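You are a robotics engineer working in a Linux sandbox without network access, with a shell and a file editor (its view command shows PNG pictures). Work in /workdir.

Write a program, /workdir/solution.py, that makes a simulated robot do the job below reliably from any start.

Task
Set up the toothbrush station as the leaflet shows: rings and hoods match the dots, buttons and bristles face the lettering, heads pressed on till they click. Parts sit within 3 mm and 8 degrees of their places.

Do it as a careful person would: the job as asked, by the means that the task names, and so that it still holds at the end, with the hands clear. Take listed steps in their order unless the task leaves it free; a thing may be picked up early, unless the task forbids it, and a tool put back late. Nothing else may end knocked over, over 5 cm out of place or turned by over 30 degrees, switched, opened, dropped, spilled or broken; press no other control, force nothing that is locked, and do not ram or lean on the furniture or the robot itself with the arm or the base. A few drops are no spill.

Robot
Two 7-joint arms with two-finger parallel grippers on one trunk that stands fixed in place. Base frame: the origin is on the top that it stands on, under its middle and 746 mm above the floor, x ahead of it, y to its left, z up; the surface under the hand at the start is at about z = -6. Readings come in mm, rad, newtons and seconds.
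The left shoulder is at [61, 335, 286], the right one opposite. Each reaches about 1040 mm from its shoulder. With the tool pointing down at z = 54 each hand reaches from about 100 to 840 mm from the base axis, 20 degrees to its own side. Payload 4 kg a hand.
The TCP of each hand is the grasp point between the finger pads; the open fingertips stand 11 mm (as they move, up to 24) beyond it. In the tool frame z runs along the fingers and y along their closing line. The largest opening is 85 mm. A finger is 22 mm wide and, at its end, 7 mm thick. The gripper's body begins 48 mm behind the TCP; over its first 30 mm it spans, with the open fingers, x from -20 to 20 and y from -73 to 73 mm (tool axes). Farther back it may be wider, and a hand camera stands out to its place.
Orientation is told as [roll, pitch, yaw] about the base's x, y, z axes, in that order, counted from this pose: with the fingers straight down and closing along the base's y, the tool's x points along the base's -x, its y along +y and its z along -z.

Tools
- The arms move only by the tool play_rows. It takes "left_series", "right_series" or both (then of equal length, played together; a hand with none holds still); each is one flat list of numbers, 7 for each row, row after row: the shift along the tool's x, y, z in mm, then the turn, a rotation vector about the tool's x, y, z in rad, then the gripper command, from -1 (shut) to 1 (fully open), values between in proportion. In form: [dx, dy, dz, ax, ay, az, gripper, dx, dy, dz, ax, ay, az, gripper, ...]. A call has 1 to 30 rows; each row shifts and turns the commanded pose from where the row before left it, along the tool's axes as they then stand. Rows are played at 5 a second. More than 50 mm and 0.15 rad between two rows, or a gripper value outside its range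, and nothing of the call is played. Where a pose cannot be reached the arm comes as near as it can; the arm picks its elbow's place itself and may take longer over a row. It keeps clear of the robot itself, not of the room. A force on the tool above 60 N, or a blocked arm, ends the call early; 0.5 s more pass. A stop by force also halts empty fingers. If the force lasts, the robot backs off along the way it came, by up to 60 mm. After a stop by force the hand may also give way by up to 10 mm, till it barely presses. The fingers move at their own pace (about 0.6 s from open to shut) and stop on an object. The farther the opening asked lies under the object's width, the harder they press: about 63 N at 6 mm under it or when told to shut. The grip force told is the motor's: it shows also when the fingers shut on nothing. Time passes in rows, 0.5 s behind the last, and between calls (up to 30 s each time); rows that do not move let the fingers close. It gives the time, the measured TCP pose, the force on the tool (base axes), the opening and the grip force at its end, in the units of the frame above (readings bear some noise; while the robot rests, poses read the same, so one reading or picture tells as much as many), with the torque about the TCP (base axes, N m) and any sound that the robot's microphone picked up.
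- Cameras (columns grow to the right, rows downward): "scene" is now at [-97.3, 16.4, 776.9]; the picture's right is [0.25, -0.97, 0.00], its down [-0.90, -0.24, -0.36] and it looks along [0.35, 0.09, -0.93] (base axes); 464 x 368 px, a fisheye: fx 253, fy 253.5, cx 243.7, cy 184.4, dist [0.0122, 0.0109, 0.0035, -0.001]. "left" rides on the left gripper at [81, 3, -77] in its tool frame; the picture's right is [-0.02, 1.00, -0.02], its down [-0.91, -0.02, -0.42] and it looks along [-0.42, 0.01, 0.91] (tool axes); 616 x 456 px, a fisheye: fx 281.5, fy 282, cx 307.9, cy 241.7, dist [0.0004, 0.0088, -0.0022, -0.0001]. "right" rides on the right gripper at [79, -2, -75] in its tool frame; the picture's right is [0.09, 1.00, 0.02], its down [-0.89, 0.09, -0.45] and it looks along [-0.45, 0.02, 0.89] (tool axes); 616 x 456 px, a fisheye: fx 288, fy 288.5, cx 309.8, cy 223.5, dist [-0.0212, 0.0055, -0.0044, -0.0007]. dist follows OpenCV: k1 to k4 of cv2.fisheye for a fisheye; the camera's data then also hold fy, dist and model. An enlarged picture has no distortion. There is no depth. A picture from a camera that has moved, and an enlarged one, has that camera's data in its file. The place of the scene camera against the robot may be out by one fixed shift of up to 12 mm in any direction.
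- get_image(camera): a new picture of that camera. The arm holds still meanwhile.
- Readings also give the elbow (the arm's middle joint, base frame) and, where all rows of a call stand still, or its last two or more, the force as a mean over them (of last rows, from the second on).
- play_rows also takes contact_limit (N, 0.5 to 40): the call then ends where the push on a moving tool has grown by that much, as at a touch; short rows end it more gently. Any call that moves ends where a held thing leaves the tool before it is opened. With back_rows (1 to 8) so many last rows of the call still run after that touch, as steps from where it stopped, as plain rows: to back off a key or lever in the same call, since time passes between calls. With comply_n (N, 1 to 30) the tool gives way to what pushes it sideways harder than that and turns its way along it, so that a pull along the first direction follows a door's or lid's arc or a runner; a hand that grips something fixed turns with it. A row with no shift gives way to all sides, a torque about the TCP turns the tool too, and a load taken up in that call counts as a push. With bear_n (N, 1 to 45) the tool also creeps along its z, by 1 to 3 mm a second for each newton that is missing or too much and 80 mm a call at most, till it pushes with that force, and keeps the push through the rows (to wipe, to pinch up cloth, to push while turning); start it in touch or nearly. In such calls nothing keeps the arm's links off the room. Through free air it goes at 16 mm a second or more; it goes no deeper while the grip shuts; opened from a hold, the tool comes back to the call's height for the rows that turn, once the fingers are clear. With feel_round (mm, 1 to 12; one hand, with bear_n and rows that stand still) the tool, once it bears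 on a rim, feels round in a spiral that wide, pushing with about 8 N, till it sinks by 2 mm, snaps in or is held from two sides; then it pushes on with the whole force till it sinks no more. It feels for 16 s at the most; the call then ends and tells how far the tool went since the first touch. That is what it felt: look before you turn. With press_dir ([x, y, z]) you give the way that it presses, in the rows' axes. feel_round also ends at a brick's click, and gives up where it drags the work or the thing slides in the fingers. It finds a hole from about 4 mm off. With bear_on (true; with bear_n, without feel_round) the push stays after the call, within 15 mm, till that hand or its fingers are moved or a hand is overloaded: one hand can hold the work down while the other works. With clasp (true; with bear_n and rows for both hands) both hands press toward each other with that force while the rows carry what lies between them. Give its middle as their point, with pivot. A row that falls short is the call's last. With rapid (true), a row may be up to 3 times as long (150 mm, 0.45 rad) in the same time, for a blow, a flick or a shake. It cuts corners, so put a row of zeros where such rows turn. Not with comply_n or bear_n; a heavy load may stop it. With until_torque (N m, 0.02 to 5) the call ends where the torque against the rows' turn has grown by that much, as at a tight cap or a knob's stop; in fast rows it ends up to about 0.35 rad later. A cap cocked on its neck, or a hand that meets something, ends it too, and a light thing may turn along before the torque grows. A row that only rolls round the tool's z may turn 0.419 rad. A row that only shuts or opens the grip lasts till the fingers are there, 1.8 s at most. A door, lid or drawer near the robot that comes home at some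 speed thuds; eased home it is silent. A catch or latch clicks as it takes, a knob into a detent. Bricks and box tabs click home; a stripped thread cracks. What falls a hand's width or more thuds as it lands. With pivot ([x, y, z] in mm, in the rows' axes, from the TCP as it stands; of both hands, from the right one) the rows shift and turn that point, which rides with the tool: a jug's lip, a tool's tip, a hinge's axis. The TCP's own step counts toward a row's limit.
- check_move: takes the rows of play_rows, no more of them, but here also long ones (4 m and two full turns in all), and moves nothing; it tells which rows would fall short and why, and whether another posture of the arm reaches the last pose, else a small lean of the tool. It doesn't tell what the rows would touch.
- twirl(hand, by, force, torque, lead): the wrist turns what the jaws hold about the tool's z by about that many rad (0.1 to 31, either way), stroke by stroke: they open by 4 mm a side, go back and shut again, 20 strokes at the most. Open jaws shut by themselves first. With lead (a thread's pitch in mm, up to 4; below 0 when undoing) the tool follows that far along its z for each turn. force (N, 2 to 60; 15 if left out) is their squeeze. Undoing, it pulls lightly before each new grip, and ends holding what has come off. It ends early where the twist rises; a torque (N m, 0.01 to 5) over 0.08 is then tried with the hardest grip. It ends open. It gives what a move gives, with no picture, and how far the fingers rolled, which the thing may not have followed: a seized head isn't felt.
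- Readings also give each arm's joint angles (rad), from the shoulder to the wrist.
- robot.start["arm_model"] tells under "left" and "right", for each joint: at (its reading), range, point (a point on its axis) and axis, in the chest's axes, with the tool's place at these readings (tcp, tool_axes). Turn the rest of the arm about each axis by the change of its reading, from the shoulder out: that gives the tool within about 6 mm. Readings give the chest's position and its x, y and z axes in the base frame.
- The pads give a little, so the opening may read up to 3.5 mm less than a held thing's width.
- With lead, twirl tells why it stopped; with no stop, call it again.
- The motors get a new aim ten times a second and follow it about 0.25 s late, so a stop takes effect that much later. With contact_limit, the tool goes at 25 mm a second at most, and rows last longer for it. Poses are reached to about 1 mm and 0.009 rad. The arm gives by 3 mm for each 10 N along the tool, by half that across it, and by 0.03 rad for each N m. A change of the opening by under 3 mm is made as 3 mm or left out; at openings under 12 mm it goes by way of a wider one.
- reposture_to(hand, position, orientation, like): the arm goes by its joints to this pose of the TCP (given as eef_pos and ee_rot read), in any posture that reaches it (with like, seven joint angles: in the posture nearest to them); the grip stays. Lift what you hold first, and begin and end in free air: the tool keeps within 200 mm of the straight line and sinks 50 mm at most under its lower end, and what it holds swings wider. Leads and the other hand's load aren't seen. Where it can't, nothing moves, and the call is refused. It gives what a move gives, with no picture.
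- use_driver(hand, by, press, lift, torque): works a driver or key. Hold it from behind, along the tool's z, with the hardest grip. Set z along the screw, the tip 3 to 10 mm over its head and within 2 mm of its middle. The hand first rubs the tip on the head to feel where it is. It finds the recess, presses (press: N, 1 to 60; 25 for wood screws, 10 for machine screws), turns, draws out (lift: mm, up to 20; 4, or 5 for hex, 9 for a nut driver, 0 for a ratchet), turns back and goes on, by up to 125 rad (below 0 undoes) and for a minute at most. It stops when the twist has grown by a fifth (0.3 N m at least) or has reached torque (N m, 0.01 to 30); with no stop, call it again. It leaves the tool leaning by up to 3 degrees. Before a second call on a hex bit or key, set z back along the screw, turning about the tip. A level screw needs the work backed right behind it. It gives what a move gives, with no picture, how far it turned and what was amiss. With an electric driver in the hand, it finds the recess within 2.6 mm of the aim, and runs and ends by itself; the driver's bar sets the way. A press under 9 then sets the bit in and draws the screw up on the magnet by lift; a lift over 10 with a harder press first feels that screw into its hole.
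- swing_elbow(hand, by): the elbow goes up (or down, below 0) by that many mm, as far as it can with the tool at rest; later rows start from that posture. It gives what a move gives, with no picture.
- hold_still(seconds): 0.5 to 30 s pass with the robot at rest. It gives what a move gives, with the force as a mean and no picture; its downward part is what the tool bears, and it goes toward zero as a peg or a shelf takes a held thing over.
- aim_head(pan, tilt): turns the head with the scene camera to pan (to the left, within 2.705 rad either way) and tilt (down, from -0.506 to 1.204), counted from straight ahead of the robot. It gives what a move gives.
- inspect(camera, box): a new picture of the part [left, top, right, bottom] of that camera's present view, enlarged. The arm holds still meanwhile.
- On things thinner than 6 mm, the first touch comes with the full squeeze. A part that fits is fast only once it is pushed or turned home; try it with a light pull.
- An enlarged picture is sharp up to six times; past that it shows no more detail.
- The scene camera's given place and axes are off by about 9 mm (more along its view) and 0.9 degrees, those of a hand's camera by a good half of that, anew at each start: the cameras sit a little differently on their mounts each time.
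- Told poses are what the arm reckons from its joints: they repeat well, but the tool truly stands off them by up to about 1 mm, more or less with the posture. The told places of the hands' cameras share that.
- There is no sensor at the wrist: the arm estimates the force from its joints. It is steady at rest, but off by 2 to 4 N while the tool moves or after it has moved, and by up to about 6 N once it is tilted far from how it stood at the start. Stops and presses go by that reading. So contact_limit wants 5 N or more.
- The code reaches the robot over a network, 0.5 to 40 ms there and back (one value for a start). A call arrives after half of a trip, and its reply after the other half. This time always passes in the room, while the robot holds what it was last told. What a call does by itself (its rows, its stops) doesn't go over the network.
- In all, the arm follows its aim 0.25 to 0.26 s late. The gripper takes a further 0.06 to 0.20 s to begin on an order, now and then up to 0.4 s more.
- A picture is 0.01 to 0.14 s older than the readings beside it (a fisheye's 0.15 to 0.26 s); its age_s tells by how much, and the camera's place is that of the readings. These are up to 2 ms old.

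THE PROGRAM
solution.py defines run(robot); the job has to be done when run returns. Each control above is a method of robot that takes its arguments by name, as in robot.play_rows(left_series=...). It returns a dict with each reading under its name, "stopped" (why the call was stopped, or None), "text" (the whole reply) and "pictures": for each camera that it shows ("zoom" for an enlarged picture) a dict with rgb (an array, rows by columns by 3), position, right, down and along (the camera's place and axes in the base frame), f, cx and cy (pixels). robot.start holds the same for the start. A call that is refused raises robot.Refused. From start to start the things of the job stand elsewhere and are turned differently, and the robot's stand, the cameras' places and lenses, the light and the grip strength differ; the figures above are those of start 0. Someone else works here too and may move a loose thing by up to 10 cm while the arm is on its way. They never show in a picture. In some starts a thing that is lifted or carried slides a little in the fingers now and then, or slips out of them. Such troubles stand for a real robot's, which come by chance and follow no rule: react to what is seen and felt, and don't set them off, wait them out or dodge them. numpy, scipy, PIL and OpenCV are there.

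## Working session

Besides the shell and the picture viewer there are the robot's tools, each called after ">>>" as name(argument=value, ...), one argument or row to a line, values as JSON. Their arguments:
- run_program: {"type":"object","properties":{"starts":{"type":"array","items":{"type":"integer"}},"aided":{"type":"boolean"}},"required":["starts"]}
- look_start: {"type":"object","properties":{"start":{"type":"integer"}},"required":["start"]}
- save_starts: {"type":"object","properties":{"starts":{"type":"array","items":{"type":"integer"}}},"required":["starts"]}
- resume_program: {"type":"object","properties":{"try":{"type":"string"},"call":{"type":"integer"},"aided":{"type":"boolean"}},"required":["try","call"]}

Start 0 reads:
t: 0.0
left_eef_pos: [448.0, 103.3, 325.3]
left_ee_rot: [0.0, 0.0, -0.002]
left_ft_force: [0.0, 0.0, 0.0]
left_ft_torque: [0.0, 0.0, 0.0]
left_opening: 85.2
left_gripper_force: 0.1
left_joint angles: [0.241, 0.368, -0.426, 1.379, 0.15, 1.426, 2.48]
left_elbow: [205.9, 299.9, 678.9]
right_eef_pos: [464.8, -282.3, 249.2]
right_ee_rot: [0.0, -0.002, -0.002]
right_ft_force: [0.0, 0.0, 0.0]
right_ft_torque: [0.0, 0.0, 0.0]
right_opening: 85.2
right_gripper_force: 0.1
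right_joint angles: [-0.709, 0.709, -1.428, 1.679, 0.714, 1.395, 2.316]
right_elbow: [257.0, -512.9, 609.1]
chest position: [0.2, 0.1, 285.8]
chest axes: [[1.0, 0.0, 0.0], [0.0, 1.0, 0.0], [0.0, 0.0, 1.0]]
head pan, tilt: [0.257, 1.201]
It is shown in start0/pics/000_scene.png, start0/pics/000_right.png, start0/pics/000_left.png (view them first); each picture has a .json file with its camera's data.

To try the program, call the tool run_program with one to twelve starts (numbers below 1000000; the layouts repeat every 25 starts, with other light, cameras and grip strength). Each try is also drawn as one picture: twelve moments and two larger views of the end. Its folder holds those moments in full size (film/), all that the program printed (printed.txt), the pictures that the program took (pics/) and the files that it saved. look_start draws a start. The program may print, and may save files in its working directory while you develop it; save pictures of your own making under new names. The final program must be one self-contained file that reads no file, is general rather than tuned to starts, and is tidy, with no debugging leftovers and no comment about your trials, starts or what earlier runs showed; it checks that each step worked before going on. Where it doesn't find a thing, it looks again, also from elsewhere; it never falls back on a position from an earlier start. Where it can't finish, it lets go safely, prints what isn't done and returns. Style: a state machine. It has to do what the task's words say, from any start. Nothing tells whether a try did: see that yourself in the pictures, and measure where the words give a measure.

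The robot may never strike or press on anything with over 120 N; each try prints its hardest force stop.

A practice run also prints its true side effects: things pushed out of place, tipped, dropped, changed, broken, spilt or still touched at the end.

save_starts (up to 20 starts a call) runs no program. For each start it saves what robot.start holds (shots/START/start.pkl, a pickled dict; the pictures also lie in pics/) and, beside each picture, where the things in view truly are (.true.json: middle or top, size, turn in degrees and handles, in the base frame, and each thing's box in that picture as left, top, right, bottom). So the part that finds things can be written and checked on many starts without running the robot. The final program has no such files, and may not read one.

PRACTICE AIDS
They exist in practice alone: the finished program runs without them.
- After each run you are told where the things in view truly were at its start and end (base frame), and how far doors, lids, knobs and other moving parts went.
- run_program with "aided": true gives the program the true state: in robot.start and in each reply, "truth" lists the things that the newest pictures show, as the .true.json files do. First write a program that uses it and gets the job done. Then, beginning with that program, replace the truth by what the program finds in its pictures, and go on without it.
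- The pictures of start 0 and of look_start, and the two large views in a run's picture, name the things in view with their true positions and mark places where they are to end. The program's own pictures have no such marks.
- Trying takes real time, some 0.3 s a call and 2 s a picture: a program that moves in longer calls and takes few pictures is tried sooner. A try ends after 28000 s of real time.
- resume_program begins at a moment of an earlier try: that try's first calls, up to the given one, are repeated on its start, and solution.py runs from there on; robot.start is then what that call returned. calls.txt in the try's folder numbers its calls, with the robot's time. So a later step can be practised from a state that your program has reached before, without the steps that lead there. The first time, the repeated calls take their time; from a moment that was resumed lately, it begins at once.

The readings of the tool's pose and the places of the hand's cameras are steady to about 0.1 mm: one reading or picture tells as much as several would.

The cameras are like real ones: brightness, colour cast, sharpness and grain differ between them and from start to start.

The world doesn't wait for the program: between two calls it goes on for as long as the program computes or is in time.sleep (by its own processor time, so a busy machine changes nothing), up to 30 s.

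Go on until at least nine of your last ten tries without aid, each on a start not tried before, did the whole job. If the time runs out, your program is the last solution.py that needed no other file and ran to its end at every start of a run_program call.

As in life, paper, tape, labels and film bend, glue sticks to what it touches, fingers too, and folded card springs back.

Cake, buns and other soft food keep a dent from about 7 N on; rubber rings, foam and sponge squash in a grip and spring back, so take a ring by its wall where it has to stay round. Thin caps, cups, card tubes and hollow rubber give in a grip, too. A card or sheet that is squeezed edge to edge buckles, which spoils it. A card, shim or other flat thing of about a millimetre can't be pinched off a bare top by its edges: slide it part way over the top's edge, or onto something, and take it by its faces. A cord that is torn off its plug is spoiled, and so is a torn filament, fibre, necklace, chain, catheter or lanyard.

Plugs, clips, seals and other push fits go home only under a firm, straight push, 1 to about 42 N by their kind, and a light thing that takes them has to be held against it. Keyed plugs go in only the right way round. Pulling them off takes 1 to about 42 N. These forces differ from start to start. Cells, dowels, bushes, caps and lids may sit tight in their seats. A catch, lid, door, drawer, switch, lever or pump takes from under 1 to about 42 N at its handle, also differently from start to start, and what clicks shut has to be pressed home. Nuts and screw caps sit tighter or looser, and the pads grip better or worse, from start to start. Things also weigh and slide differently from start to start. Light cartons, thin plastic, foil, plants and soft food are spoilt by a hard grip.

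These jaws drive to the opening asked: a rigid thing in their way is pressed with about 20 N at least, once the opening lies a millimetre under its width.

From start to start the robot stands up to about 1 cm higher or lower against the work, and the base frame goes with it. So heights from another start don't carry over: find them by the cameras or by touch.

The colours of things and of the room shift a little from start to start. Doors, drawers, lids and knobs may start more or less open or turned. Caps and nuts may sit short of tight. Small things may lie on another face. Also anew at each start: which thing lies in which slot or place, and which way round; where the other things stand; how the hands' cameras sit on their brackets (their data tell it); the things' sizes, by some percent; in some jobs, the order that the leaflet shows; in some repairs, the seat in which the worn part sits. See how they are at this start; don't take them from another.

```bash
cd /workdir && ls -laR . | head -50 && cat start0/pics/*.json
```

```text
.:
total 16
drwxr-xr-x  4 agent agent 4096 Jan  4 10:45 .
drwxr-xr-x 22 root  root  4096 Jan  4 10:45 ..
drwxr-xr-x  2 agent agent 4096 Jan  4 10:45 pics
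drwxr-xr-x  3 agent agent 4096 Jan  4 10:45 start0

./pics:
total 8
drwxr-xr-x 2 agent agent 4096 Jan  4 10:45 .
drwxr-xr-x 4 agent agent 4096 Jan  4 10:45 ..

./start0:
total 12
drwxr-xr-x 3 agent agent 4096 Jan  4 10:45 .
drwxr-xr-x 4 agent agent 4096 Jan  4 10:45 ..
drwxr-xr-x 2 agent agent 4096 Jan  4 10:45 pics

./start0/pics:
total 944
drwxr-xr-x 2 agent agent   4096 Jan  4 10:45 .
drwxr-xr-x 3 agent agent   4096 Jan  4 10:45 ..
-rw-r--r-- 1 agent agent    272 Jan  1  1970 000_left.json
-rw-r--r-- 1 agent agent 407637 Jan  1  1970 000_left.png
-rw-r--r-- 1 agent agent    274 Jan  1  1970 000_right.json
-rw-r--r-- 1 agent agent 310692 Jan  1  1970 000_right.png
-rw-r--r-- 1 agent agent    268 Jan  1  1970 000_scene.json
-rw-r--r-- 1 agent agent 223907 Jan  1  1970 000_scene.png
{"position": [367.1, 105.5, 401.9], "right": [0.0195, 0.9997, 0.0185], "down": [0.9077, -0.0255, 0.4188], "along": [0.4191, 0.0086, -0.9079], "f": 281.5, "cx": 307.9, "cy": 241.7, "fy": 282.0, "dist": [0.0004, 0.0088, -0.0022, -0.0001], "model": "fisheye", "age_s": 0.233}{"position": [385.2, -284.2, 323.0], "right": [-0.0901, 0.9958, -0.0192], "down": [0.8896, 0.0891, 0.4479], "along": [0.4477, 0.0233, -0.8939], "f": 288.0, "cx": 309.8, "cy": 223.5, "fy": 288.5, "dist": [-0.0212, 0.0055, -0.0044, -0.0007], "model": "fisheye", "age_s": 0.19}{"position": [-97.3, 16.4, 776.9], "right": [0.2535, -0.9673, 0.0], "down": [-0.9016, -0.2363, -0.3624], "along": [0.3505, 0.0919, -0.932], "f": 253.0, "cx": 243.7, "cy": 184.4, "fy": 253.5, "dist": [0.0122, 0.0109, 0.0035, -0.001], "model": "fisheye", "age_s": 0.191}
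```

View /workdir/start0/pics/000_scene.png

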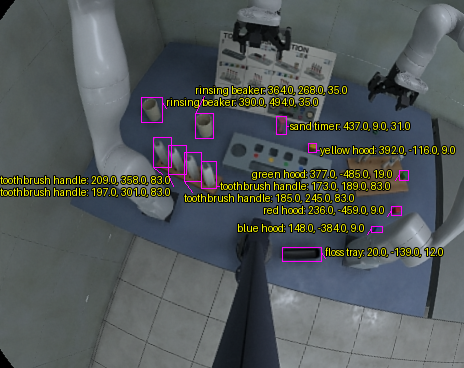

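View /workdir/start0/pics/000_right.png

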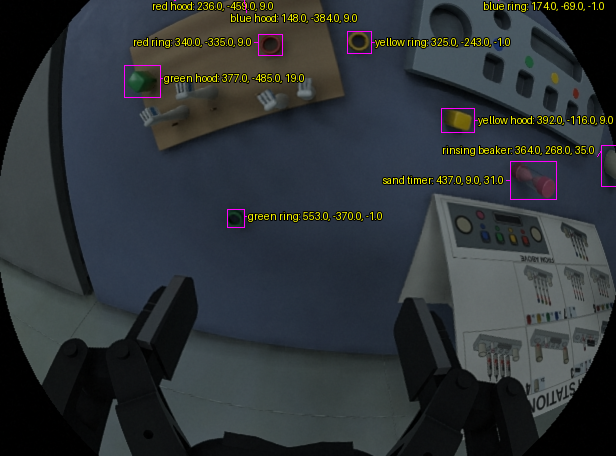

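View /workdir/start0/pics/000_left.png

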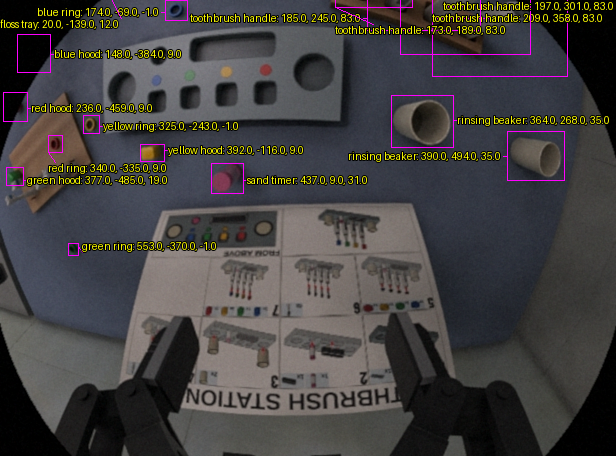

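>>> save_starts(
  starts=[0,1,2,3,4,5,6,7,8,9],
)

```text
shots/0: start.pkl, pics/000_scene.true.json, pics/000_right.true.json, pics/000_left.true.json
shots/1: start.pkl, pics/000_scene.true.json, pics/000_right.true.json, pics/000_left.true.json
shots/2: start.pkl, pics/000_scene.true.json, pics/000_right.true.json, pics/000_left.true.json
shots/3: start.pkl, pics/000_scene.true.json, pics/000_right.true.json, pics/000_left.true.json
shots/4: start.pkl, pics/000_scene.true.json, pics/000_right.true.json, pics/000_left.true.json
shots/5: start.pkl, pics/000_scene.true.json, pics/000_right.true.json, pics/000_left.true.json
shots/6: start.pkl, pics/000_scene.true.json, pics/000_right.true.json, pics/000_left.true.json
shots/7: start.pkl, pics/000_scene.true.json, pics/000_right.true.json, pics/000_left.true.json
shots/8: start.pkl, pics/000_scene.true.json, pics/000_right.true.json, pics/000_left.true.json
shots/9: start.pkl, pics/000_scene.true.json, pics/000_right.true.json, pics/000_left.true.json
```

```bash
cd /workdir && ls -R shots | head -30; cat shots/0/pics/*scene*.true.json; nproc; free -g; python3 -c "import cv2, scipy, numpy; print(cv2.__version__, scipy.__version__, numpy.__version__)"; pip list 2>/dev/null
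```

```text
shots:
0
1
2
3
4
5
6
7
8
9

shots/0:
pics
start.pkl

shots/0/pics:
000_left.json
000_left.png
000_left.true.json
000_right.json
000_right.png
000_right.true.json
000_scene.json
000_scene.png
000_scene.true.json

shots/1:
pics
start.pkl
{"time_s": 0.0, "things": [{"name": "toothbrush handle", "centre": [209.0, 358.0, 83.0], "size": [27.0, 30.0, 166.0], "yaw": -160.0, "tilt": 0, "foot_top_z": [0.0, 166.0], "box": [153, 137, 171, 167]}, {"name": "red ring", "centre": [340.0, -335.0, 9.0], "size": [22.0, 22.0, 9.0], "yaw": -38.0, "tilt": 0, "foot_top_z": [4.0, 13.0]}, {"name": "red hood", "centre": [236.0, -459.0, 9.0], "size": [20.0, 23.0, 30.0], "yaw": 20.0, "tilt": 0, "foot_top_z": [-6.0, 24.0], "box": [391, 206, 401, 215]}, {"name": "toothbrush handle", "centre": [197.0, 301.0, 83.0], "size": [27.0, 30.0, 166.0], "yaw": -134.0, "tilt": 0, "foot_top_z": [0.0, 166.0], "box": [168, 145, 186, 174]}, {"name": "yellow ring", "centre": [325.0, -243.0, -1.0], "size": [22.0, 22.0, 9.0], "yaw": -124.0, "tilt": 0, "foot_top_z": [-6.0, 3.0]}, {"name": "yellow hood", "centre": [392.0, -116.0, 9.0], "size": [20.0, 23.0, 30.0], "yaw": -3.0, "tilt": 0, "foot_top_z": [-6.0, 24.0], "box": [308, 143, 316, 152]}, {"name": "toothbrush handle", "centre": [185.0, 245.0, 83.0], "size": [27.0, 30.0, 166.0], "yaw": 80.0, "tilt": 0, "foot_top_z": [0.0, 166.0], "box": [184, 152, 201, 181]}, {"name": "green ring", "centre": [553.0, -370.0, -1.0], "size": [22.0, 22.0, 9.0], "yaw": 92.0, "tilt": 0, "foot_top_z": [-6.0, 3.0]}, {"name": "green hood", "centre": [377.0, -485.0, 19.0], "size": [20.0, 23.0, 30.0], "yaw": 141.0, "tilt": 0, "foot_top_z": [4.0, 34.0], "box": [399, 170, 408, 180]}, {"name": "toothbrush handle", "centre": [173.0, 189.0, 83.0], "size": [27.0, 30.0, 166.0], "yaw": 46.0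, "tilt": 0, "foot_top_z": [0.0, 166.0], "box": [201, 161, 216, 188]}, {"name": "blue ring", "centre": [174.0, -69.0, -1.0], "size": [22.0, 22.0, 9.0], "yaw": -101.0, "tilt": 0, "foot_top_z": [-6.0, 3.0]}, {"name": "blue hood", "centre": [148.0, -384.0, 9.0], "size": [20.0, 23.0, 30.0], "yaw": 66.0, "tilt": 0, "foot_top_z": [-6.0, 24.0], "box": [371, 226, 382, 232]}, {"name": "rinsing beaker", "centre": [390.0, 494.0, 35.0], "size": [56.0, 56.0, 80.0], "yaw": 147.0, "tilt": 0, "foot_top_z": [-6.0, 75.0], "box": [141, 97, 162, 122]}, {"name": "rinsing beaker", "centre": [364.0, 268.0, 35.0], "size": [56.0, 56.0, 80.0], "yaw": -56.0, "tilt": 0, "foot_top_z": [-6.0, 75.0], "box": [195, 113, 213, 138]}, {"name": "floss tray", "centre": [20.0, -139.0, 12.0], "size": [113.0, 33.0, 35.0], "yaw": 104.0, "tilt": 0, "foot_top_z": [-6.0, 29.0], "box": [282, 247, 321, 261]}, {"name": "sand timer", "centre": [437.0, 9.0, 31.0], "size": [25.0, 25.0, 74.0], "yaw": -126.0, "tilt": 0, "foot_top_z": [-6.0, 68.0], "box": [276, 116, 286, 134]}]}2
               total        used        free      shared  buff/cache   available
Mem:               3           0           3           0           0           3
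Swap:              0           0           0
4.12.0 1.16.1 2.3.5
```

```bash
cd /workdir && python3 -c "
import pickle, json
s=pickle.load(open('shots/0/start.pkl','rb'))
for k,v in s.items():
    if k=='pictures':
        for c,p in v.items(): print(c,{kk:(vv if kk!='rgb' else vv.shape) for kk,vv in p.items()})
    else: print(k,repr(v))
for c in ['left','right']:
    for t in json.load(open(f'shots/0/pics/000_{c}.true.json'))['things']: print(c,t)
"; python3 --version; which gcc g++ cc; python3 -c "import mujoco"; python3 -c "import numba"; python3 -c "import matplotlib"; python3 -c "import sklearn"; python3 -c "import torch"
```

```text
stopped None
text 't: 0.0\nleft_eef_pos: [448.0, 103.3, 325.3]\nleft_ee_rot: [0.0, 0.0, -0.002]\nleft_ft_force: [0.0, 0.0, 0.0]\nleft_ft_torque: [0.0, 0.0, 0.0]\nleft_opening: 85.2\nleft_gripper_force: 0.1\nleft_joint angles: [0.241, 0.368, -0.426, 1.379, 0.15, 1.426, 2.48]\nleft_elbow: [205.9, 299.9, 678.9]\nright_eef_pos: [464.8, -282.3, 249.2]\nright_ee_rot: [0.0, -0.002, -0.002]\nright_ft_force: [0.0, 0.0, 0.0]\nright_ft_torque: [0.0, 0.0, 0.0]\nright_opening: 85.2\nright_gripper_force: 0.1\nright_joint angles: [-0.709, 0.709, -1.428, 1.679, 0.714, 1.395, 2.316]\nright_elbow: [257.0, -512.9, 609.1]\nchest position: [0.2, 0.1, 285.8]\nchest axes: [[1.0, 0.0, 0.0], [0.0, 1.0, 0.0], [0.0, 0.0, 1.0]]\nhead pan, tilt: [0.257, 1.201]'
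t 0.0
left_eef_pos [448.0, 103.3, 325.3]
left_ee_rot [0.0, 0.0, -0.002]
left_ft_force [0.0, 0.0, 0.0]
left_ft_torque [0.0, 0.0, 0.0]
left_opening 85.2
left_gripper_force 0.1
left_joint angles [0.241, 0.368, -0.426, 1.379, 0.15, 1.426, 2.48]
left_elbow [205.9, 299.9, 678.9]
right_eef_pos [464.8, -282.3, 249.2]
right_ee_rot [0.0, -0.002, -0.002]
right_ft_force [0.0, 0.0, 0.0]
right_ft_torque [0.0, 0.0, 0.0]
right_opening 85.2
right_gripper_force 0.1
right_joint angles [-0.709, 0.709, -1.428, 1.679, 0.714, 1.395, 2.316]
right_elbow [257.0, -512.9, 609.1]
chest position [0.2, 0.1, 285.8]
chest axes [[1.0, 0.0, 0.0], [0.0, 1.0, 0.0], [0.0, 0.0, 1.0]]
head pan, tilt [0.257, 1.201]
scene {'position': array([-97.3,  16.4, 776.9]), 'right': array([ 0.2535, -0.9673,  0.    ]), 'down': array([-0.9016, -0.2363, -0.3624]), 'along': array([ 0.3505,  0.0919, -0.932 ]), 'f': 253.0, 'cx': 243.7, 'cy': 184.4, 'fy': 253.5, 'dist': array([ 0.0122,  0.0109,  0.0035, -0.001 ]), 'model': 'fisheye', 'age_s': 0.191, 'rgb': (368, 464, 3)}
right {'position': array([ 385.2, -284.2,  323. ]), 'right': array([-0.0901,  0.9958, -0.0192]), 'down': array([0.8896, 0.0891, 0.4479]), 'along': array([ 0.4477,  0.0233, -0.8939]), 'f': 288.0, 'cx': 309.8, 'cy': 223.5, 'fy': 288.5, 'dist': array([-0.0212,  0.0055, -0.0044, -0.0007]), 'model': 'fisheye', 'age_s': 0.19, 'rgb': (456, 616, 3)}
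left {'position': array([367.1, 105.5, 401.9]), 'right': array([0.0195, 0.9997, 0.0185]), 'down': array([ 0.9077, -0.0255,  0.4188]), 'along': array([ 0.4191,  0.0086, -0.9079]), 'f': 281.5, 'cx': 307.9, 'cy': 241.7, 'fy': 282.0, 'dist': array([ 0.0004,  0.0088, -0.0022, -0.0001]), 'model': 'fisheye', 'age_s': 0.233, 'rgb': (456, 616, 3)}
arm_model {'left': {'at': [0.24086, 0.36914, -0.42534, 1.37846, 0.1508, 1.42506, 2.48011], 'range': [[-3.05433, 3.05433], [-2.19911, 2.19911], [-3.05433, 3.05433], [0.03491, 2.53073], [-3.05433, 3.05433], [-2.04204, 2.04204], [-3.05433, 3.05433]], 'point': [[60.0, 330.0, -128.3], [61.3, 335.2, 0.0], [136.5, 323.3, 196.2], [206.5, 300.1, 393.4], [365.3, 168.2, 364.3], [447.8, 103.6, 349.0], [447.8, 103.3, 181.6]], 'axis': [[0.0, 0.0, -1.0], [0.2386, 0.9711, 0.0], [0.3504, -0.0861, 0.9327], [0.591, 0.7928, -0.1489], [0.7802, -0.6087, -0.1442], [0.6151, 0.7884, -0.0002], [0.0006, -0.0007, -1.0]], 'slides': [False, False, False, False, False, False, False], 'tcp': [447.9, 103.2, 39.5], 'tool_axes': [[-1.0, 0.0011, -0.0006], [0.0011, 1.0, -0.0007], [0.0006, -0.0007, -1.0]]}, 'right': {'at': [-0.70895, 0.70895, -1.42768, 1.67831, 0.71401, 1.39504, 2.3164], 'range': [[-3.05433, 3.05433], [-2.19911, 2.19911], [-3.05433, 3.05433], [0.03491, 2.53073], [-3.05433, 3.05433], [-2.04204, 2.04204], [-3.05433, 3.05433]], 'point': [[60.0, -330.0, -128.3], [56.5, -334.1, 0.0], [156.3, -428.1, 159.7], [257.3, -513.4, 323.5], [393.7, -359.1, 291.4], [464.5, -282.4, 273.0], [464.5, -282.3, 105.5]], 'axis': [[0.0, 0.0, 1.0], [0.651, 0.7591, 0.0], [-0.4942, 0.4238, -0.759], [-0.4774, 0.5974, 0.6444], [-0.6693, -0.7224, 0.1739], [-0.7337, 0.6795, -0.0007], [-0.0011, -0.0002, 1.0]], 'slides': [False, False, False, False, False, False, False], 'tcp': [464.7, -282.2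, -36.5], 'tool_axes': [[-1.0, 0.0014, -0.0011], [0.0014, 1.0, 0.0002], [0.0011, 0.0002, -1.0]]}}
left {'name': 'toothbrush handle', 'centre': [209.0, 358.0, 83.0], 'size': [27.0, 30.0, 166.0], 'yaw': -160.0, 'tilt': 0, 'foot_top_z': [0.0, 166.0], 'box': [432, -35, 567, 76]}
left {'name': 'red ring', 'centre': [340.0, -335.0, 9.0], 'size': [22.0, 22.0, 9.0], 'yaw': -38.0, 'tilt': 0, 'foot_top_z': [4.0, 13.0], 'box': [48, 135, 62, 152]}
left {'name': 'red hood', 'centre': [236.0, -459.0, 9.0], 'size': [20.0, 23.0, 30.0], 'yaw': 20.0, 'tilt': 0, 'foot_top_z': [-6.0, 24.0], 'box': [3, 92, 27, 121]}
left {'name': 'toothbrush handle', 'centre': [197.0, 301.0, 83.0], 'size': [27.0, 30.0, 166.0], 'yaw': -134.0, 'tilt': 0, 'foot_top_z': [0.0, 166.0], 'box': [400, -51, 530, 54]}
left {'name': 'yellow ring', 'centre': [325.0, -243.0, -1.0], 'size': [22.0, 22.0, 9.0], 'yaw': -124.0, 'tilt': 0, 'foot_top_z': [-6.0, 3.0], 'box': [83, 115, 99, 133]}
left {'name': 'yellow hood', 'centre': [392.0, -116.0, 9.0], 'size': [20.0, 23.0, 30.0], 'yaw': -3.0, 'tilt': 0, 'foot_top_z': [-6.0, 24.0], 'box': [140, 144, 164, 161]}
left {'name': 'toothbrush handle', 'centre': [185.0, 245.0, 83.0], 'size': [27.0, 30.0, 166.0], 'yaw': 80.0, 'tilt': 0, 'foot_top_z': [0.0, 166.0], 'box': [367, -65, 480, 30]}
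left {'name': 'green ring', 'centre': [553.0, -370.0, -1.0], 'size': [22.0, 22.0, 9.0], 'yaw': 92.0, 'tilt': 0, 'foot_top_z': [-6.0, 3.0], 'box': [68, 243, 78, 255]}
left {'name': 'green hood', 'centre': [377.0, -485.0, 19.0], 'size': [20.0, 23.0, 30.0], 'yaw': 141.0, 'tilt': 0, 'foot_top_z': [4.0, 34.0], 'box': [6, 167, 23, 185]}
left {'name': 'toothbrush handle', 'centre': [173.0, 189.0, 83.0], 'size': [27.0, 30.0, 166.0], 'yaw': 46.0, 'tilt': 0, 'foot_top_z': [0.0, 166.0], 'box': [335, -77, 412, 7]}
left {'name': 'blue ring', 'centre': [174.0, -69.0, -1.0], 'size': [22.0, 22.0, 9.0], 'yaw': -101.0, 'tilt': 0, 'foot_top_z': [-6.0, 3.0], 'box': [165, 0, 187, 20]}
left {'name': 'blue hood', 'centre': [148.0, -384.0, 9.0], 'size': [20.0, 23.0, 30.0], 'yaw': 66.0, 'tilt': 0, 'foot_top_z': [-6.0, 24.0], 'box': [17, 34, 50, 72]}
left {'name': 'rinsing beaker', 'centre': [390.0, 494.0, 35.0], 'size': [56.0, 56.0, 80.0], 'yaw': 147.0, 'tilt': 0, 'foot_top_z': [-6.0, 75.0], 'box': [507, 131, 564, 180]}
left {'name': 'rinsing beaker', 'centre': [364.0, 268.0, 35.0], 'size': [56.0, 56.0, 80.0], 'yaw': -56.0, 'tilt': 0, 'foot_top_z': [-6.0, 75.0], 'box': [391, 95, 453, 147]}
left {'name': 'floss tray', 'centre': [20.0, -139.0, 12.0], 'size': [113.0, 33.0, 35.0], 'yaw': 104.0, 'tilt': 0, 'foot_top_z': [-6.0, 29.0], 'box': [99, -62, 171, -25]}
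left {'name': 'sand timer', 'centre': [437.0, 9.0, 31.0], 'size': [25.0, 25.0, 74.0], 'yaw': -126.0, 'tilt': 0, 'foot_top_z': [-6.0, 68.0], 'box': [211, 163, 243, 193]}
right {'name': 'toothbrush handle', 'centre': [209.0, 358.0, 83.0], 'size': [27.0, 30.0, 166.0], 'yaw': -160.0, 'tilt': 0, 'foot_top_z': [0.0, 166.0]}
right {'name': 'red ring', 'centre': [340.0, -335.0, 9.0], 'size': [22.0, 22.0, 9.0], 'yaw': -38.0, 'tilt': 0, 'foot_top_z': [4.0, 13.0], 'box': [258, 34, 282, 55]}
right {'name': 'red hood', 'centre': [236.0, -459.0, 9.0], 'size': [20.0, 23.0, 30.0], 'yaw': 20.0, 'tilt': 0, 'foot_top_z': [-6.0, 24.0], 'box': [152, -46, 199, -10]}
right {'name': 'toothbrush handle', 'centre': [197.0, 301.0, 83.0], 'size': [27.0, 30.0, 166.0], 'yaw': -134.0, 'tilt': 0, 'foot_top_z': [0.0, 166.0]}
right {'name': 'yellow ring', 'centre': [325.0, -243.0, -1.0], 'size': [22.0, 22.0, 9.0], 'yaw': -124.0, 'tilt': 0, 'foot_top_z': [-6.0, 3.0], 'box': [347, 31, 371, 53]}
right {'name': 'yellow hood', 'centre': [392.0, -116.0, 9.0], 'size': [20.0, 23.0, 30.0], 'yaw': -3.0, 'tilt': 0, 'foot_top_z': [-6.0, 24.0], 'box': [441, 108, 474, 132]}
right {'name': 'toothbrush handle', 'centre': [185.0, 245.0, 83.0], 'size': [27.0, 30.0, 166.0], 'yaw': 80.0, 'tilt': 0, 'foot_top_z': [0.0, 166.0]}
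right {'name': 'green ring', 'centre': [553.0, -370.0, -1.0], 'size': [22.0, 22.0, 9.0], 'yaw': 92.0, 'tilt': 0, 'foot_top_z': [-6.0, 3.0], 'box': [227, 209, 244, 227]}
right {'name': 'green hood', 'centre': [377.0, -485.0, 19.0], 'size': [20.0, 23.0, 30.0], 'yaw': 141.0, 'tilt': 0, 'foot_top_z': [4.0, 34.0], 'box': [124, 65, 160, 97]}
right {'name': 'toothbrush handle', 'centre': [173.0, 189.0, 83.0], 'size': [27.0, 30.0, 166.0], 'yaw': 46.0, 'tilt': 0, 'foot_top_z': [0.0, 166.0]}
right {'name': 'blue ring', 'centre': [174.0, -69.0, -1.0], 'size': [22.0, 22.0, 9.0], 'yaw': -101.0, 'tilt': 0, 'foot_top_z': [-6.0, 3.0], 'box': [483, -36, 514, -8]}
right {'name': 'blue hood', 'centre': [148.0, -384.0, 9.0], 'size': [20.0, 23.0, 30.0], 'yaw': 66.0, 'tilt': 0, 'foot_top_z': [-6.0, 24.0], 'box': [230, -92, 262, -75]}
right {'name': 'rinsing beaker', 'centre': [390.0, 494.0, 35.0], 'size': [56.0, 56.0, 80.0], 'yaw': 147.0, 'tilt': 0, 'foot_top_z': [-6.0, 75.0]}
right {'name': 'rinsing beaker', 'centre': [364.0, 268.0, 35.0], 'size': [56.0, 56.0, 80.0], 'yaw': -56.0, 'tilt': 0, 'foot_top_z': [-6.0, 75.0], 'box': [601, 145, 625, 186]}
right {'name': 'floss tray', 'centre': [20.0, -139.0, 12.0], 'size': [113.0, 33.0, 35.0], 'yaw': 104.0, 'tilt': 0, 'foot_top_z': [-6.0, 29.0]}
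right {'name': 'sand timer', 'centre': [437.0, 9.0, 31.0], 'size': [25.0, 25.0, 74.0], 'yaw': -126.0, 'tilt': 0, 'foot_top_z': [-6.0, 68.0], 'box': [510, 161, 556, 199]}
Python 3.13.15which: no gcc in (/usr/local/sbin:/usr/local/bin:/usr/sbin:/usr/bin:/sbin:/bin)
which: no g++ in (/usr/local/sbin:/usr/local/bin:/usr/sbin:/usr/bin:/sbin:/bin)
which: no cc in (/usr/local/sbin:/usr/local/bin:/usr/sbin:/usr/bin:/sbin:/bin)
Traceback (most recent call last):
  File "<string>", line 1, in <module>
    import numba
ModuleNotFoundError: No module named 'numba'
Traceback (most recent call last):
  File "<string>", line 1, in <module>
    import matplotlib
ModuleNotFoundError: No module named 'matplotlib'
Traceback (most recent call last):
  File "<string>", line 1, in <module>
    import sklearn
ModuleNotFoundError: No module named 'sklearn'
Traceback (most recent call last):
  File "<string>", line 1, in <module>
    import torch
ModuleNotFoundError: No module named 'torch'
```

```bash
cd /workdir && python3 -c "
from PIL import Image
W,H=464,368
im=Image.new('RGB',(W*3,H*3))
for i in range(9):
    im.paste(Image.open(f'shots/{i}/pics/000_scene.png'),(W*(i%3),H*(i//3)))
im.save('pics/m_scene.png')
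"
```

```text
(no output)
```

View /workdir/pics/m_scene.png

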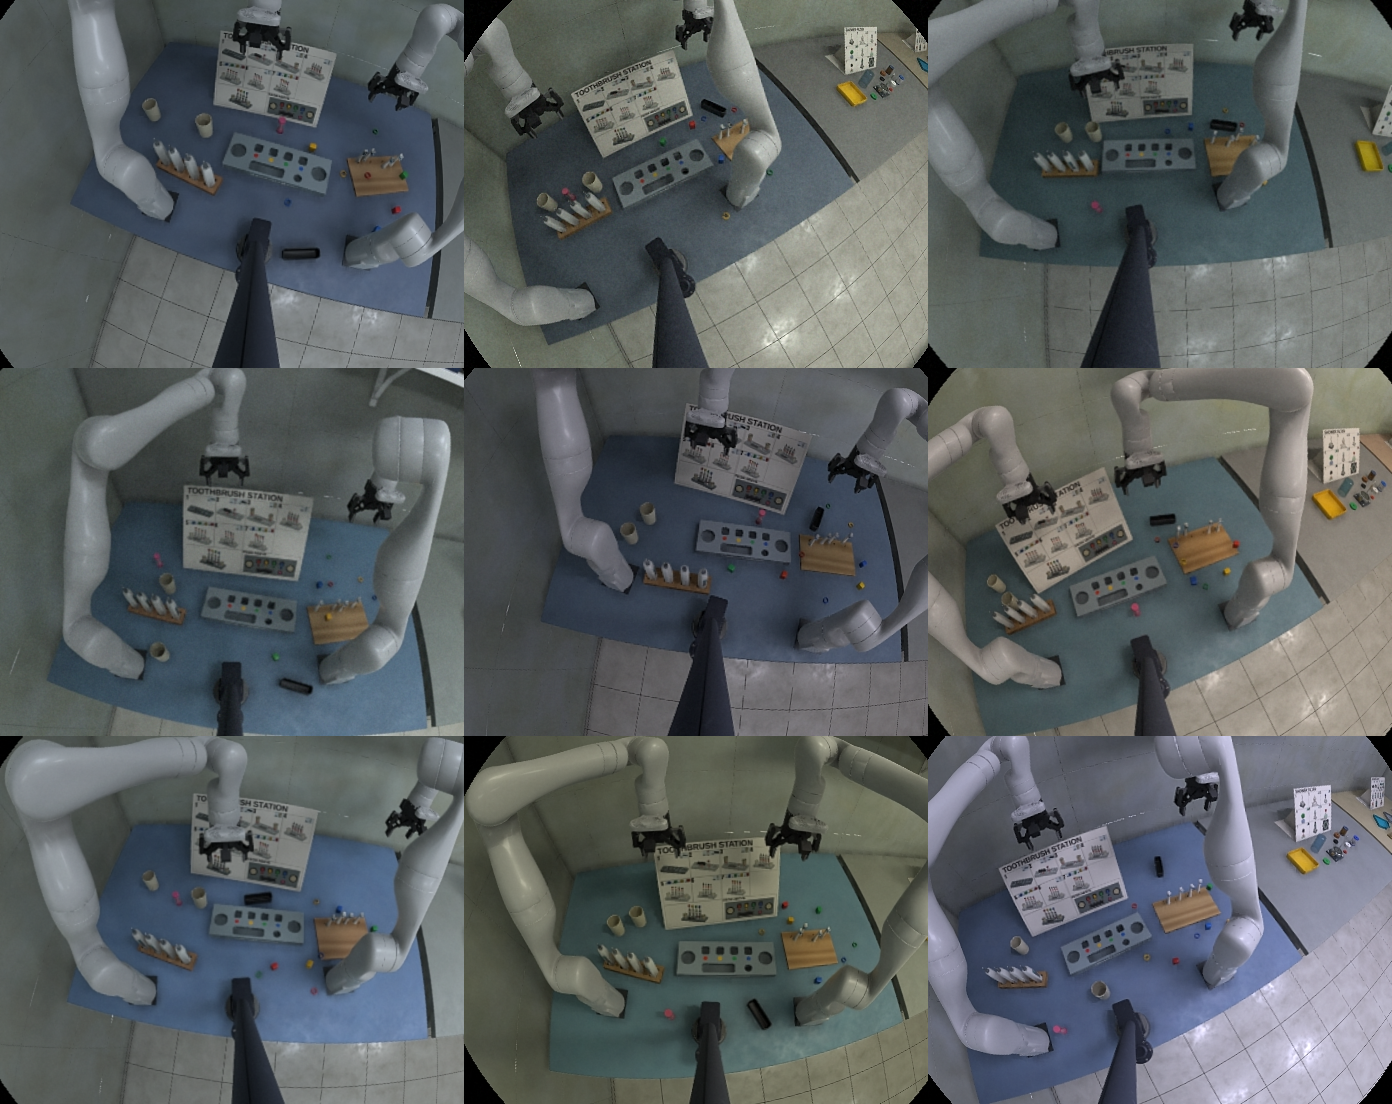

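```bash
cd /workdir && cat > solution.py <<'EOF'
import numpy as np
def run(robot):
    def show(r):
        print({k:v for k,v in r.items() if k not in('pictures',)})
        for c,p in r.get('pictures',{}).items(): print(c,{kk:(vv if kk!='rgb' else vv.shape) for kk,vv in p.items()})
    r=robot.inspect(camera='scene',box=[175,110,325,220]); show(r)
    for b in ([180,125,250,175],[245,125,315,175],[180,165,250,215],[240,165,310,215],[195,210,300,275],[115,210,195,265],[300,220,380,280],[270,300,320,335],[140,175,190,230]):
        r=robot.inspect(camera='scene',box=b)
    show(r)
    r=robot.play_rows(left_series=[0,0,-10,0,0,0,1]); show(r)
    r=robot.check_move(left_series=[0,0,-10,0,0,0,1]); show(r)
    r=robot.check_move(left_series=[0,0,-1000,0,0,0,1]); show(r)
    r=robot.aim_head(pan=0,tilt=1.0); show(r)
    r=robot.get_image(camera='left'); show(r)
    r=robot.hold_still(seconds=0.5); show(r)
    print(dir(robot))
EOF
```

```text
(no output)
```

>>> run_program(
  starts=[3],
  aided=true,
)

```text
start 3: the program ran to its end; ended at 3 s after 16 calls; force stops 0; side effects: none; picture: runs/002_start3/film.png
truly, at the start (base frame, mm): toothbrush handle middle [270.0, 347.0, 78.0], turned 2.0 degrees; red ring middle [385.0, -374.0, 2.0], turned -33.0 degrees; red hood middle [125.0, -417.0, 11.0], turned -162.0 degrees; toothbrush handle middle [261.0, 296.0, 78.0], turned -14.0 degrees; yellow ring middle [405.0, -512.0, 2.0], turned -131.0 degrees; yellow hood middle [241.0, -332.0, 21.0], turned -86.0 degrees; toothbrush handle middle [252.0, 244.0, 78.0], turned -177.0 degrees; green ring middle [515.0, -394.0, 2.0], turned 11.0 degrees; green hood middle [108.0, -139.0, 11.0], turned 119.0 degrees; toothbrush handle middle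 [242.0, 193.0, 78.0], turned -19.0 degrees; blue ring middle [323.0, -556.0, 2.0], turned 160.0 degrees; blue hood middle [377.0, -324.0, 11.0], turned -83.0 degrees; rinsing beaker middle [103.0, 224.0, 34.0], turned 131.0 degrees; rinsing beaker middle [351.0, 235.0, 34.0], turned -23.0 degrees; floss tray middle [11.0, -199.0, 14.0], turned -109.0 degrees; sand timer middle [456.0, 294.0, 31.0], turned -102.0 degrees
truly, at the end (base frame, mm): toothbrush handle middle [270.0, 347.0, 78.0], turned 2.0 degrees; red ring middle [385.0, -374.0, 2.0], turned -33.0 degrees; red hood middle [125.0, -417.0, 11.0], turned -162.0 degrees; toothbrush handle middle [261.0, 296.0, 78.0], turned -14.0 degrees; yellow ring middle [405.0, -512.0, 2.0], turned -131.0 degrees; yellow hood middle [241.0, -332.0, 21.0], turned -86.0 degrees; toothbrush handle middle [252.0, 244.0, 78.0], turned -177.0 degrees; green ring middle [515.0, -394.0, 2.0], turned 11.0 degrees; green hood middle [108.0, -139.0, 11.0], turned 119.0 degrees; toothbrush handle middle [242.0, 193.0, 78.0], turned -19.0 degrees; blue ring middle [323.0, -556.0, 2.0], turned 160.0 degrees; blue hood middle [377.0, -324.0, 11.0], turned -83.0 degrees; rinsing beaker middle [103.0, 224.0, 34.0], turned 131.0 degrees; rinsing beaker middle [351.0, 235.0, 34.0], turned -23.0 degrees; floss tray middle [11.0, -199.0, 14.0], turned -109.0 degrees; sand timer middle [456.0, 294.0, 31.0], turned -102.0 degrees
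0.0, 8.0], 'yaw': -33.0, 'tilt': 0, 'foot_top_z': [-2.0, 6.0]}, {'name': 'red hood', 'centre': [125.0, -417.0, 11.0], 'size': [18.0, 21.0, 27.0], 'yaw': -162.0, 'tilt': 0, 'foot_top_z': [-2.0, 25.0]}, {'name': 'toothbrush handle', 'centre': [261.0, 296.0, 78.0], 'size': [24.0, 27.0, 150.0], 'yaw': -14.0, 'tilt': 0, 'foot_top_z': [3.0, 153.0]}, {'name': 'yellow ring', 'centre': [405.0, -512.0, 2.0], 'size': [20.0, 20.0, 8.0], 'yaw': -131.0, 'tilt': 0, 'foot_top_z': [-2.0, 6.0]}, {'name': 'yellow hood', 'centre': [241.0, -332.0, 21.0], 'size': [18.0, 21.0, 27.0], 'yaw': -86.0, 'tilt': 0, 'foot_top_z': [7.0, 34.0]}, {'name': 'toothbrush handle', 'centre': [252.0, 244.0, 78.0], 'size': [24.0, 27.0, 150.0], 'yaw': -177.0, 'tilt': 0, 'foot_top_z': [3.0, 153.0]}, {'name': 'green ring', 'centre': [515.0, -394.0, 2.0], 'size': [20.0, 20.0, 8.0], 'yaw': 11.0, 'tilt': 0, 'foot_top_z': [-2.0, 6.0]}, {'name': 'green hood', 'centre': [108.0, -139.0, 11.0], 'size': [18.0, 21.0, 27.0], 'yaw': 119.0, 'tilt': 0, 'foot_top_z': [-2.0, 25.0]}, {'name': 'toothbrush handle', 'centre': [242.0, 193.0, 78.0], 'size': [24.0, 27.0, 150.0], 'yaw': -19.0, 'tilt': 0, 'foot_top_z': [3.0, 153.0]}, {'name': 'blue ring', 'centre': [323.0, -556.0, 2.0], 'size': [20.0, 20.0, 8.0], 'yaw': 160.0, 'tilt': 0, 'foot_top_z': [-2.0, 6.0]}, {'name': 'blue hood', 'centre': [377.0, -324.0, 11.0], 'size': [18.0, 21.0, 27.0], 'yaw': -83.0, 'tilt': 0, 'foot_top_z': [-2.0, 25.0]}, {'name': 'rinsing beaker', 'centre': [103.0, 224.0, 34.0], 'size': [50.0, 50.0, 73.0], 'yaw': 131.0, 'tilt': 0, 'foot_top_z': [-2.0, 70.0]}, {'name': 'rinsing beaker', 'centre': [351.0, 235.0, 34.0], 'size': [50.0, 50.0, 73.0], 'yaw': -23.0, 'tilt': 0, 'foot_top_z': [-2.0, 70.0]}, {'name': 'floss tray', 'centre': [11.0, -199.0, 14.0], 'size': [102.0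, 30.0, 32.0], 'yaw': -109.0, 'tilt': 0, 'foot_top_z': [-2.0, 29.0]}, {'name': 'sand timer', 'centre': [456.0, 294.0, 31.0], 'size': [22.0, 22.0, 67.0], 'yaw': -102.0, 'tilt': 0, 'foot_top_z': [-2.0, 65.0]}]}
['Refused', '__class__', '__copy__', '__deepcopy__', '__delattr__', '__dict__', '__dir__', '__doc__', '__eq__', '__firstlineno__', '__format__', '__ge__', '__getattr__', '__getattribute__', '__getstate__', '__gt__', '__hash__', '__init__', '__init_subclass__', '__le__', '__lt__', '__module__', '__ne__', '__new__', '__reduce__', '__reduce_ex__', '__repr__', '__setattr__', '__sizeof__', '__static_attributes__', '__str__', '__subclasshook__', '__weakref__', '_answer', '_n', 'start']
```

```bash
cd /workdir && ls -R runs | head -80; sed "s/'truth': .*//" runs/002_start3/printed.txt | cut -c1-1500; cat runs/002_start3/calls.txt
```

```text
runs:
002_start3

runs/002_start3:
calls.txt
film
film.png
pics
printed.txt
solution.py

runs/002_start3/film:
00_0s.png
01_0s.png
02_0s.png
03_0s.png
04_0s.png
05_0s.png
06_3s.png
07_3s.png
08_3s.png
09_3s.png
10_3s.png
11_3s.png

runs/002_start3/pics:
000_left.json
000_left.png
000_right.json
000_right.png
000_scene.json
000_scene.png
001_zoom.json
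001_zoom.png
002_zoom.json
002_zoom.png
003_zoom.json
003_zoom.png
004_zoom.json
004_zoom.png
005_zoom.json
005_zoom.png
006_zoom.json
006_zoom.png
007_zoom.json
007_zoom.png
008_zoom.json
008_zoom.png
009_zoom.json
009_zoom.png
010_zoom.json
010_zoom.png
015_left.json
015_left.png
{'stopped': None, 'text': '2.90 times; it has an f, cx and cy of its own', '2.90 times; it has an f, cx and cy of its own': '', 
zoom {'position': array([-73.4,   3.5, 795.5]), 'right': array([ 0.041 , -0.9992,  0.    ]), 'down': array([-0.8158, -0.0335, -0.5773]), 'along': array([ 0.5768,  0.0237, -0.8165]), 'f': 719.5, 'cx': 172.0, 'cy': 307.1, 'age_s': 0.229, 'rgb': (464, 464, 3)}
{'stopped': None, 'text': '6.99 times; it has an f, cx and cy of its own', '6.99 times; it has an f, cx and cy of its own': '', 
zoom {'position': array([-73.4,   3.5, 795.5]), 'right': array([ 0.041 , -0.9992,  0.    ]), 'down': array([-0.8158, -0.0334, -0.5773]), 'along': array([ 0.5768,  0.0236, -0.8165]), 'f': 1730.9, 'cx': 715.2, 'cy': 130.4, 'age_s': 0.23, 'rgb': (464, 464, 3)}
{'stopped': None, 'text': "t: 0.8\nleft_eef_pos: [542.3, 34.5, 343.3]\nleft_ee_rot: [0.0, 0.0, 0.0]\nleft_ft_force: [0.6, -0.7, -1.9]\nleft_ft_torque: [0.09, 0.07, -0.01]\nleft_opening: 85.2\nleft_gripper_force: 0.1\nleft_joint angles: [0.426, 0.663, -0.304, 0.822, 0.187, 1.677, 2.492]\nleft_elbow: [297.1, 228.9, 617.9]\nright_eef_pos: [468.9, -418.1, 280.5]\nright_ee_rot: [0.0, 0.0, -0.002]\nright_ft_force: [0.0, -0.1, 0.0]\nright_ft_torque: [0.02, 0.0, 0.0]\nright_opening: 85.2\nright_gripper_force: 0.0\nright_joint angles: [0.55, 0.429, 1.121, 1.628, -0.396, 1.335, -2.513]\nright_elbow: [219.1, -242.9, 666.2]\nleft joints allow a turn about the tool's z of: [0.698, -5.934]\nchest position: [0.1, 0.0, 285.9]\nchest axes: [[1.0, 0.0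, 0.0], [0.0, 1.0, 0.0], [0.0, 0.0, 1.0]]\nhead pan, tilt: [0.04, 0.955]", 't': 0.8, 'left_eef_pos': [542.3, 34.5, 343.3], 'left_ee_rot': [0.0, 0.0, 0.0], 'left_ft_force': [0.6, -0.7, -1.9], 'left_ft_torque': [0.09, 0.07, -0.01], 'left_opening': 85.2, 'left_gripper_force': 0.1, 'left_joint angles': [0.426, 0.663, -0.304, 0.822, 0.187, 1.677, 2.492], 'left_elbow': [297.1, 228.9, 617.9], 'right_eef_pos': [468.9, -418.1, 280.5], 'right_ee_rot': [0.0, 0.0, -0.002], 'right_ft_force': [0.0, -0.1, 0.0], 'right_ft_torque': [0.02, 0.0, 0.0], 'right_opening': 85.2, 'right_gripper_force': 0.0, 'right_joint angles': [0.55, 0.429, 1.121, 1.628, -0.396, 1.335, -2.513], 'right_elbow': [219.1, -242.9, 666.2], "left joints allow a turn about the tool's z of": [0.6
{'stopped': None, 'text': 'every row is in reach', 'every row is in reach': '', 
{'stopped': None, 'text': 'left hand would fall short: row 1 (row 1: joint 6 at its end (1 is at the shoulder); short by 911.0 mm and 0.0 rad; no clear posture reaches the last pose from here)', 'left hand would fall short': 'row 1 (row 1: joint 6 at its end (1 is at the shoulder); short by 911.0 mm and 0.0 rad; no clear posture reaches the last pose from here)', 
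{'stopped': None, 'text': 't: 1.9\nleft_eef_pos: [542.4, 34.6, 343.0]\nleft_ee_rot: [0.0, 0.0, 0.0]\nleft_ft_force: [0.6, -0.7, -1.7]\nleft_ft_torque: [0.09, 0.06, -0.01]\nleft_opening: 85.2\nleft_gripper_force: 0.0\nleft_joint angles: [0.426, 0.665, -0.304, 0.822, 0.187, 1.677, 2.492]\nleft_elbow: [297.1, 228.9, 617.9]\nright_eef_pos: [468.9, -418.1, 280.5]\nright_ee_rot: [0.0, 0.0, -0.002]\nright_ft_force: [0.2, -0.1, 0.0]\nright_ft_torque: [0.01, 0.03, 0.0]\nright_opening: 85.2\nright_gripper_force: 0.0\nright_joint angles: [0.55, 0.429, 1.121, 1.628, -0.396, 1.335, -2.513]\nright_elbow: [219.1, -242.9, 666.2]\nchest position: [0.1, 0.0, 285.9]\nchest axes: [[1.0, 0.0, 0.0], [0.0, 1.0, 0.0], [0.0, 0.0, 1.0]]\nhead pan, tilt: [0.0, 1.0]', 't': 1.9, 'left_eef_pos': [542.4, 34.6, 343.0], 'left_ee_rot': [0.0, 0.0, 0.0], 'left_ft_force': [0.6, -0.7, -1.7], 'left_ft_torque': [0.09, 0.06, -0.01], 'left_opening': 85.2, 'left_gripper_force': 0.0, 'left_joint angles': [0.426, 0.665, -0.304, 0.822, 0.187, 1.677, 2.492], 'left_elbow': [297.1, 228.9, 617.9], 'right_eef_pos': [468.9, -418.1, 280.5], 'right_ee_rot': [0.0, 0.0, -0.002], 'right_ft_force': [0.2, -0.1, 0.0], 'right_ft_torque': [0.01, 0.03, 0.0], 'right_opening': 85.2, 'right_gripper_force': 0.0, 'right_joint angles': [0.55, 0.429, 1.121, 1.628, -0.396, 1.335, -2.513], 'right_elbow': [219.1, -242.9, 666.2], 'chest position': [0.1, 0.0, 285.9], 'chest axes': [[1.0, 0.0, 0.0], [0.0, 1.0, 0.0], [0.0, 0.0, 1.0]], 'head pan, tilt'
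{'stopped': None, 'text': 'taken', 'taken': '', 
left {'position': array([459.8,  29.2, 422.4]), 'right': array([-0.0702,  0.9938, -0.0854]), 'down': array([0.9197, 0.0977, 0.3803]), 'along': array([ 0.3863, -0.0519, -0.9209]), 'f': 273.6, 'cx': 324.5, 'cy': 228.0, 'fy': 274.0, 'dist': array([ 0.0233, -0.0111, -0.0034,  0.0001]), 'model': 'fisheye', 'age_s': 0.171, 'rgb': (456, 616, 3)}
{'stopped': None, 'text': 't: 2.9\nleft_eef_pos: [542.4, 34.6, 343.1]\nleft_ee_rot: [0.0, 0.0, 0.0]\nleft_ft_force: [0.6, -0.7, -1.7]\nleft_mean force: [0.58, -0.67, -1.73]\nleft_ft_torque: [0.1, 0.07, -0.01]\nleft_opening: 85.2\nleft_gripper_force: 0.0\nleft_joint angles: [0.426, 0.665, -0.304, 0.822, 0.187, 1.676, 2.492]\nleft_elbow: [297.1, 228.9, 617.9]\nright_eef_pos: [468.9, -418.1, 280.5]\nright_ee_rot: [0.0, 0.0, -0.002]\nright_ft_force: [0.1, -0.2, 0.0]\nright_mean force: [0.09, -0.13, -0.04]\nright_ft_torque: [0.03, 0.02, -0.01]\nright_opening: 85.2\nright_gripper_force: 0.1\nright_joint angles: [0.55, 0.429, 1.121, 1.628, -0.396, 1.335, -2.513]\nright_elbow: [219.1, -242.9, 666.2]\nchest position: [0.1, 0.0, 285.9]\nchest axes: [[1.0, 0.0, 0.0], [0.0, 1.0, 0.0], [0.0, 0.0, 1.0]]\nhead pan, tilt: [0.0, 1.0]', 't': 2.9, 'left_eef_pos': [542.4, 34.6, 343.1], 'left_ee_rot': [0.0, 0.0, 0.0], 'left_ft_force': [0.6, -0.7, -1.7], 'left_mean force': [0.58, -0.67, -1.73], 'left_ft_torque': [0.1, 0.07, -0.01], 'left_opening': 85.2, 'left_gripper_force': 0.0, 'left_joint angles': [0.426, 0.665, -0.304, 0.822, 0.187, 1.676, 2.492], 'left_elbow': [297.1, 228.9, 617.9], 'right_eef_pos': [468.9, -418.1, 280.5], 'right_ee_rot': [0.0, 0.0, -0.002], 'right_ft_force': [0.1, -0.2, 0.0], 'right_mean force': [0.09, -0.13, -0.04], 'right_ft_torque': [0.03, 0.02, -0.01], 'right_opening': 85.2, 'right_gripper_force':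 0.1, 'right_joint angles': [0.55, 0.429, 1.121, 1.628, -0.396, 1.335, -2.5
['Refused', '__class__', '__copy__', '__deepcopy__', '__delattr__', '__dict__', '__dir__', '__doc__', '__eq__', '__firstlineno__', '__format__', '__ge__', '__getattr__', '__getattribute__', '__getstate__', '__gt__', '__hash__', '__init__', '__init_subclass__', '__le__', '__lt__', '__module__', '__ne__', '__new__', '__reduce__', '__reduce_ex__', '__repr__', '__setattr__', '__sizeof__', '__static_attributes__', '__str__', '__subclasshook__', '__weakref__', '_answer', '_n', 'start']
1 0.0 s inspect
2 0.0 s inspect
3 0.1 s inspect
4 0.1 s inspect
5 0.1 s inspect
6 0.1 s inspect
7 0.1 s inspect
8 0.1 s inspect
9 0.1 s inspect
10 0.1 s inspect
11 0.8 s play_rows
12 0.8 s check_move
13 0.8 s check_move
14 1.9 s aim_head
15 1.9 s get_image
16 2.9 s hold_still
```

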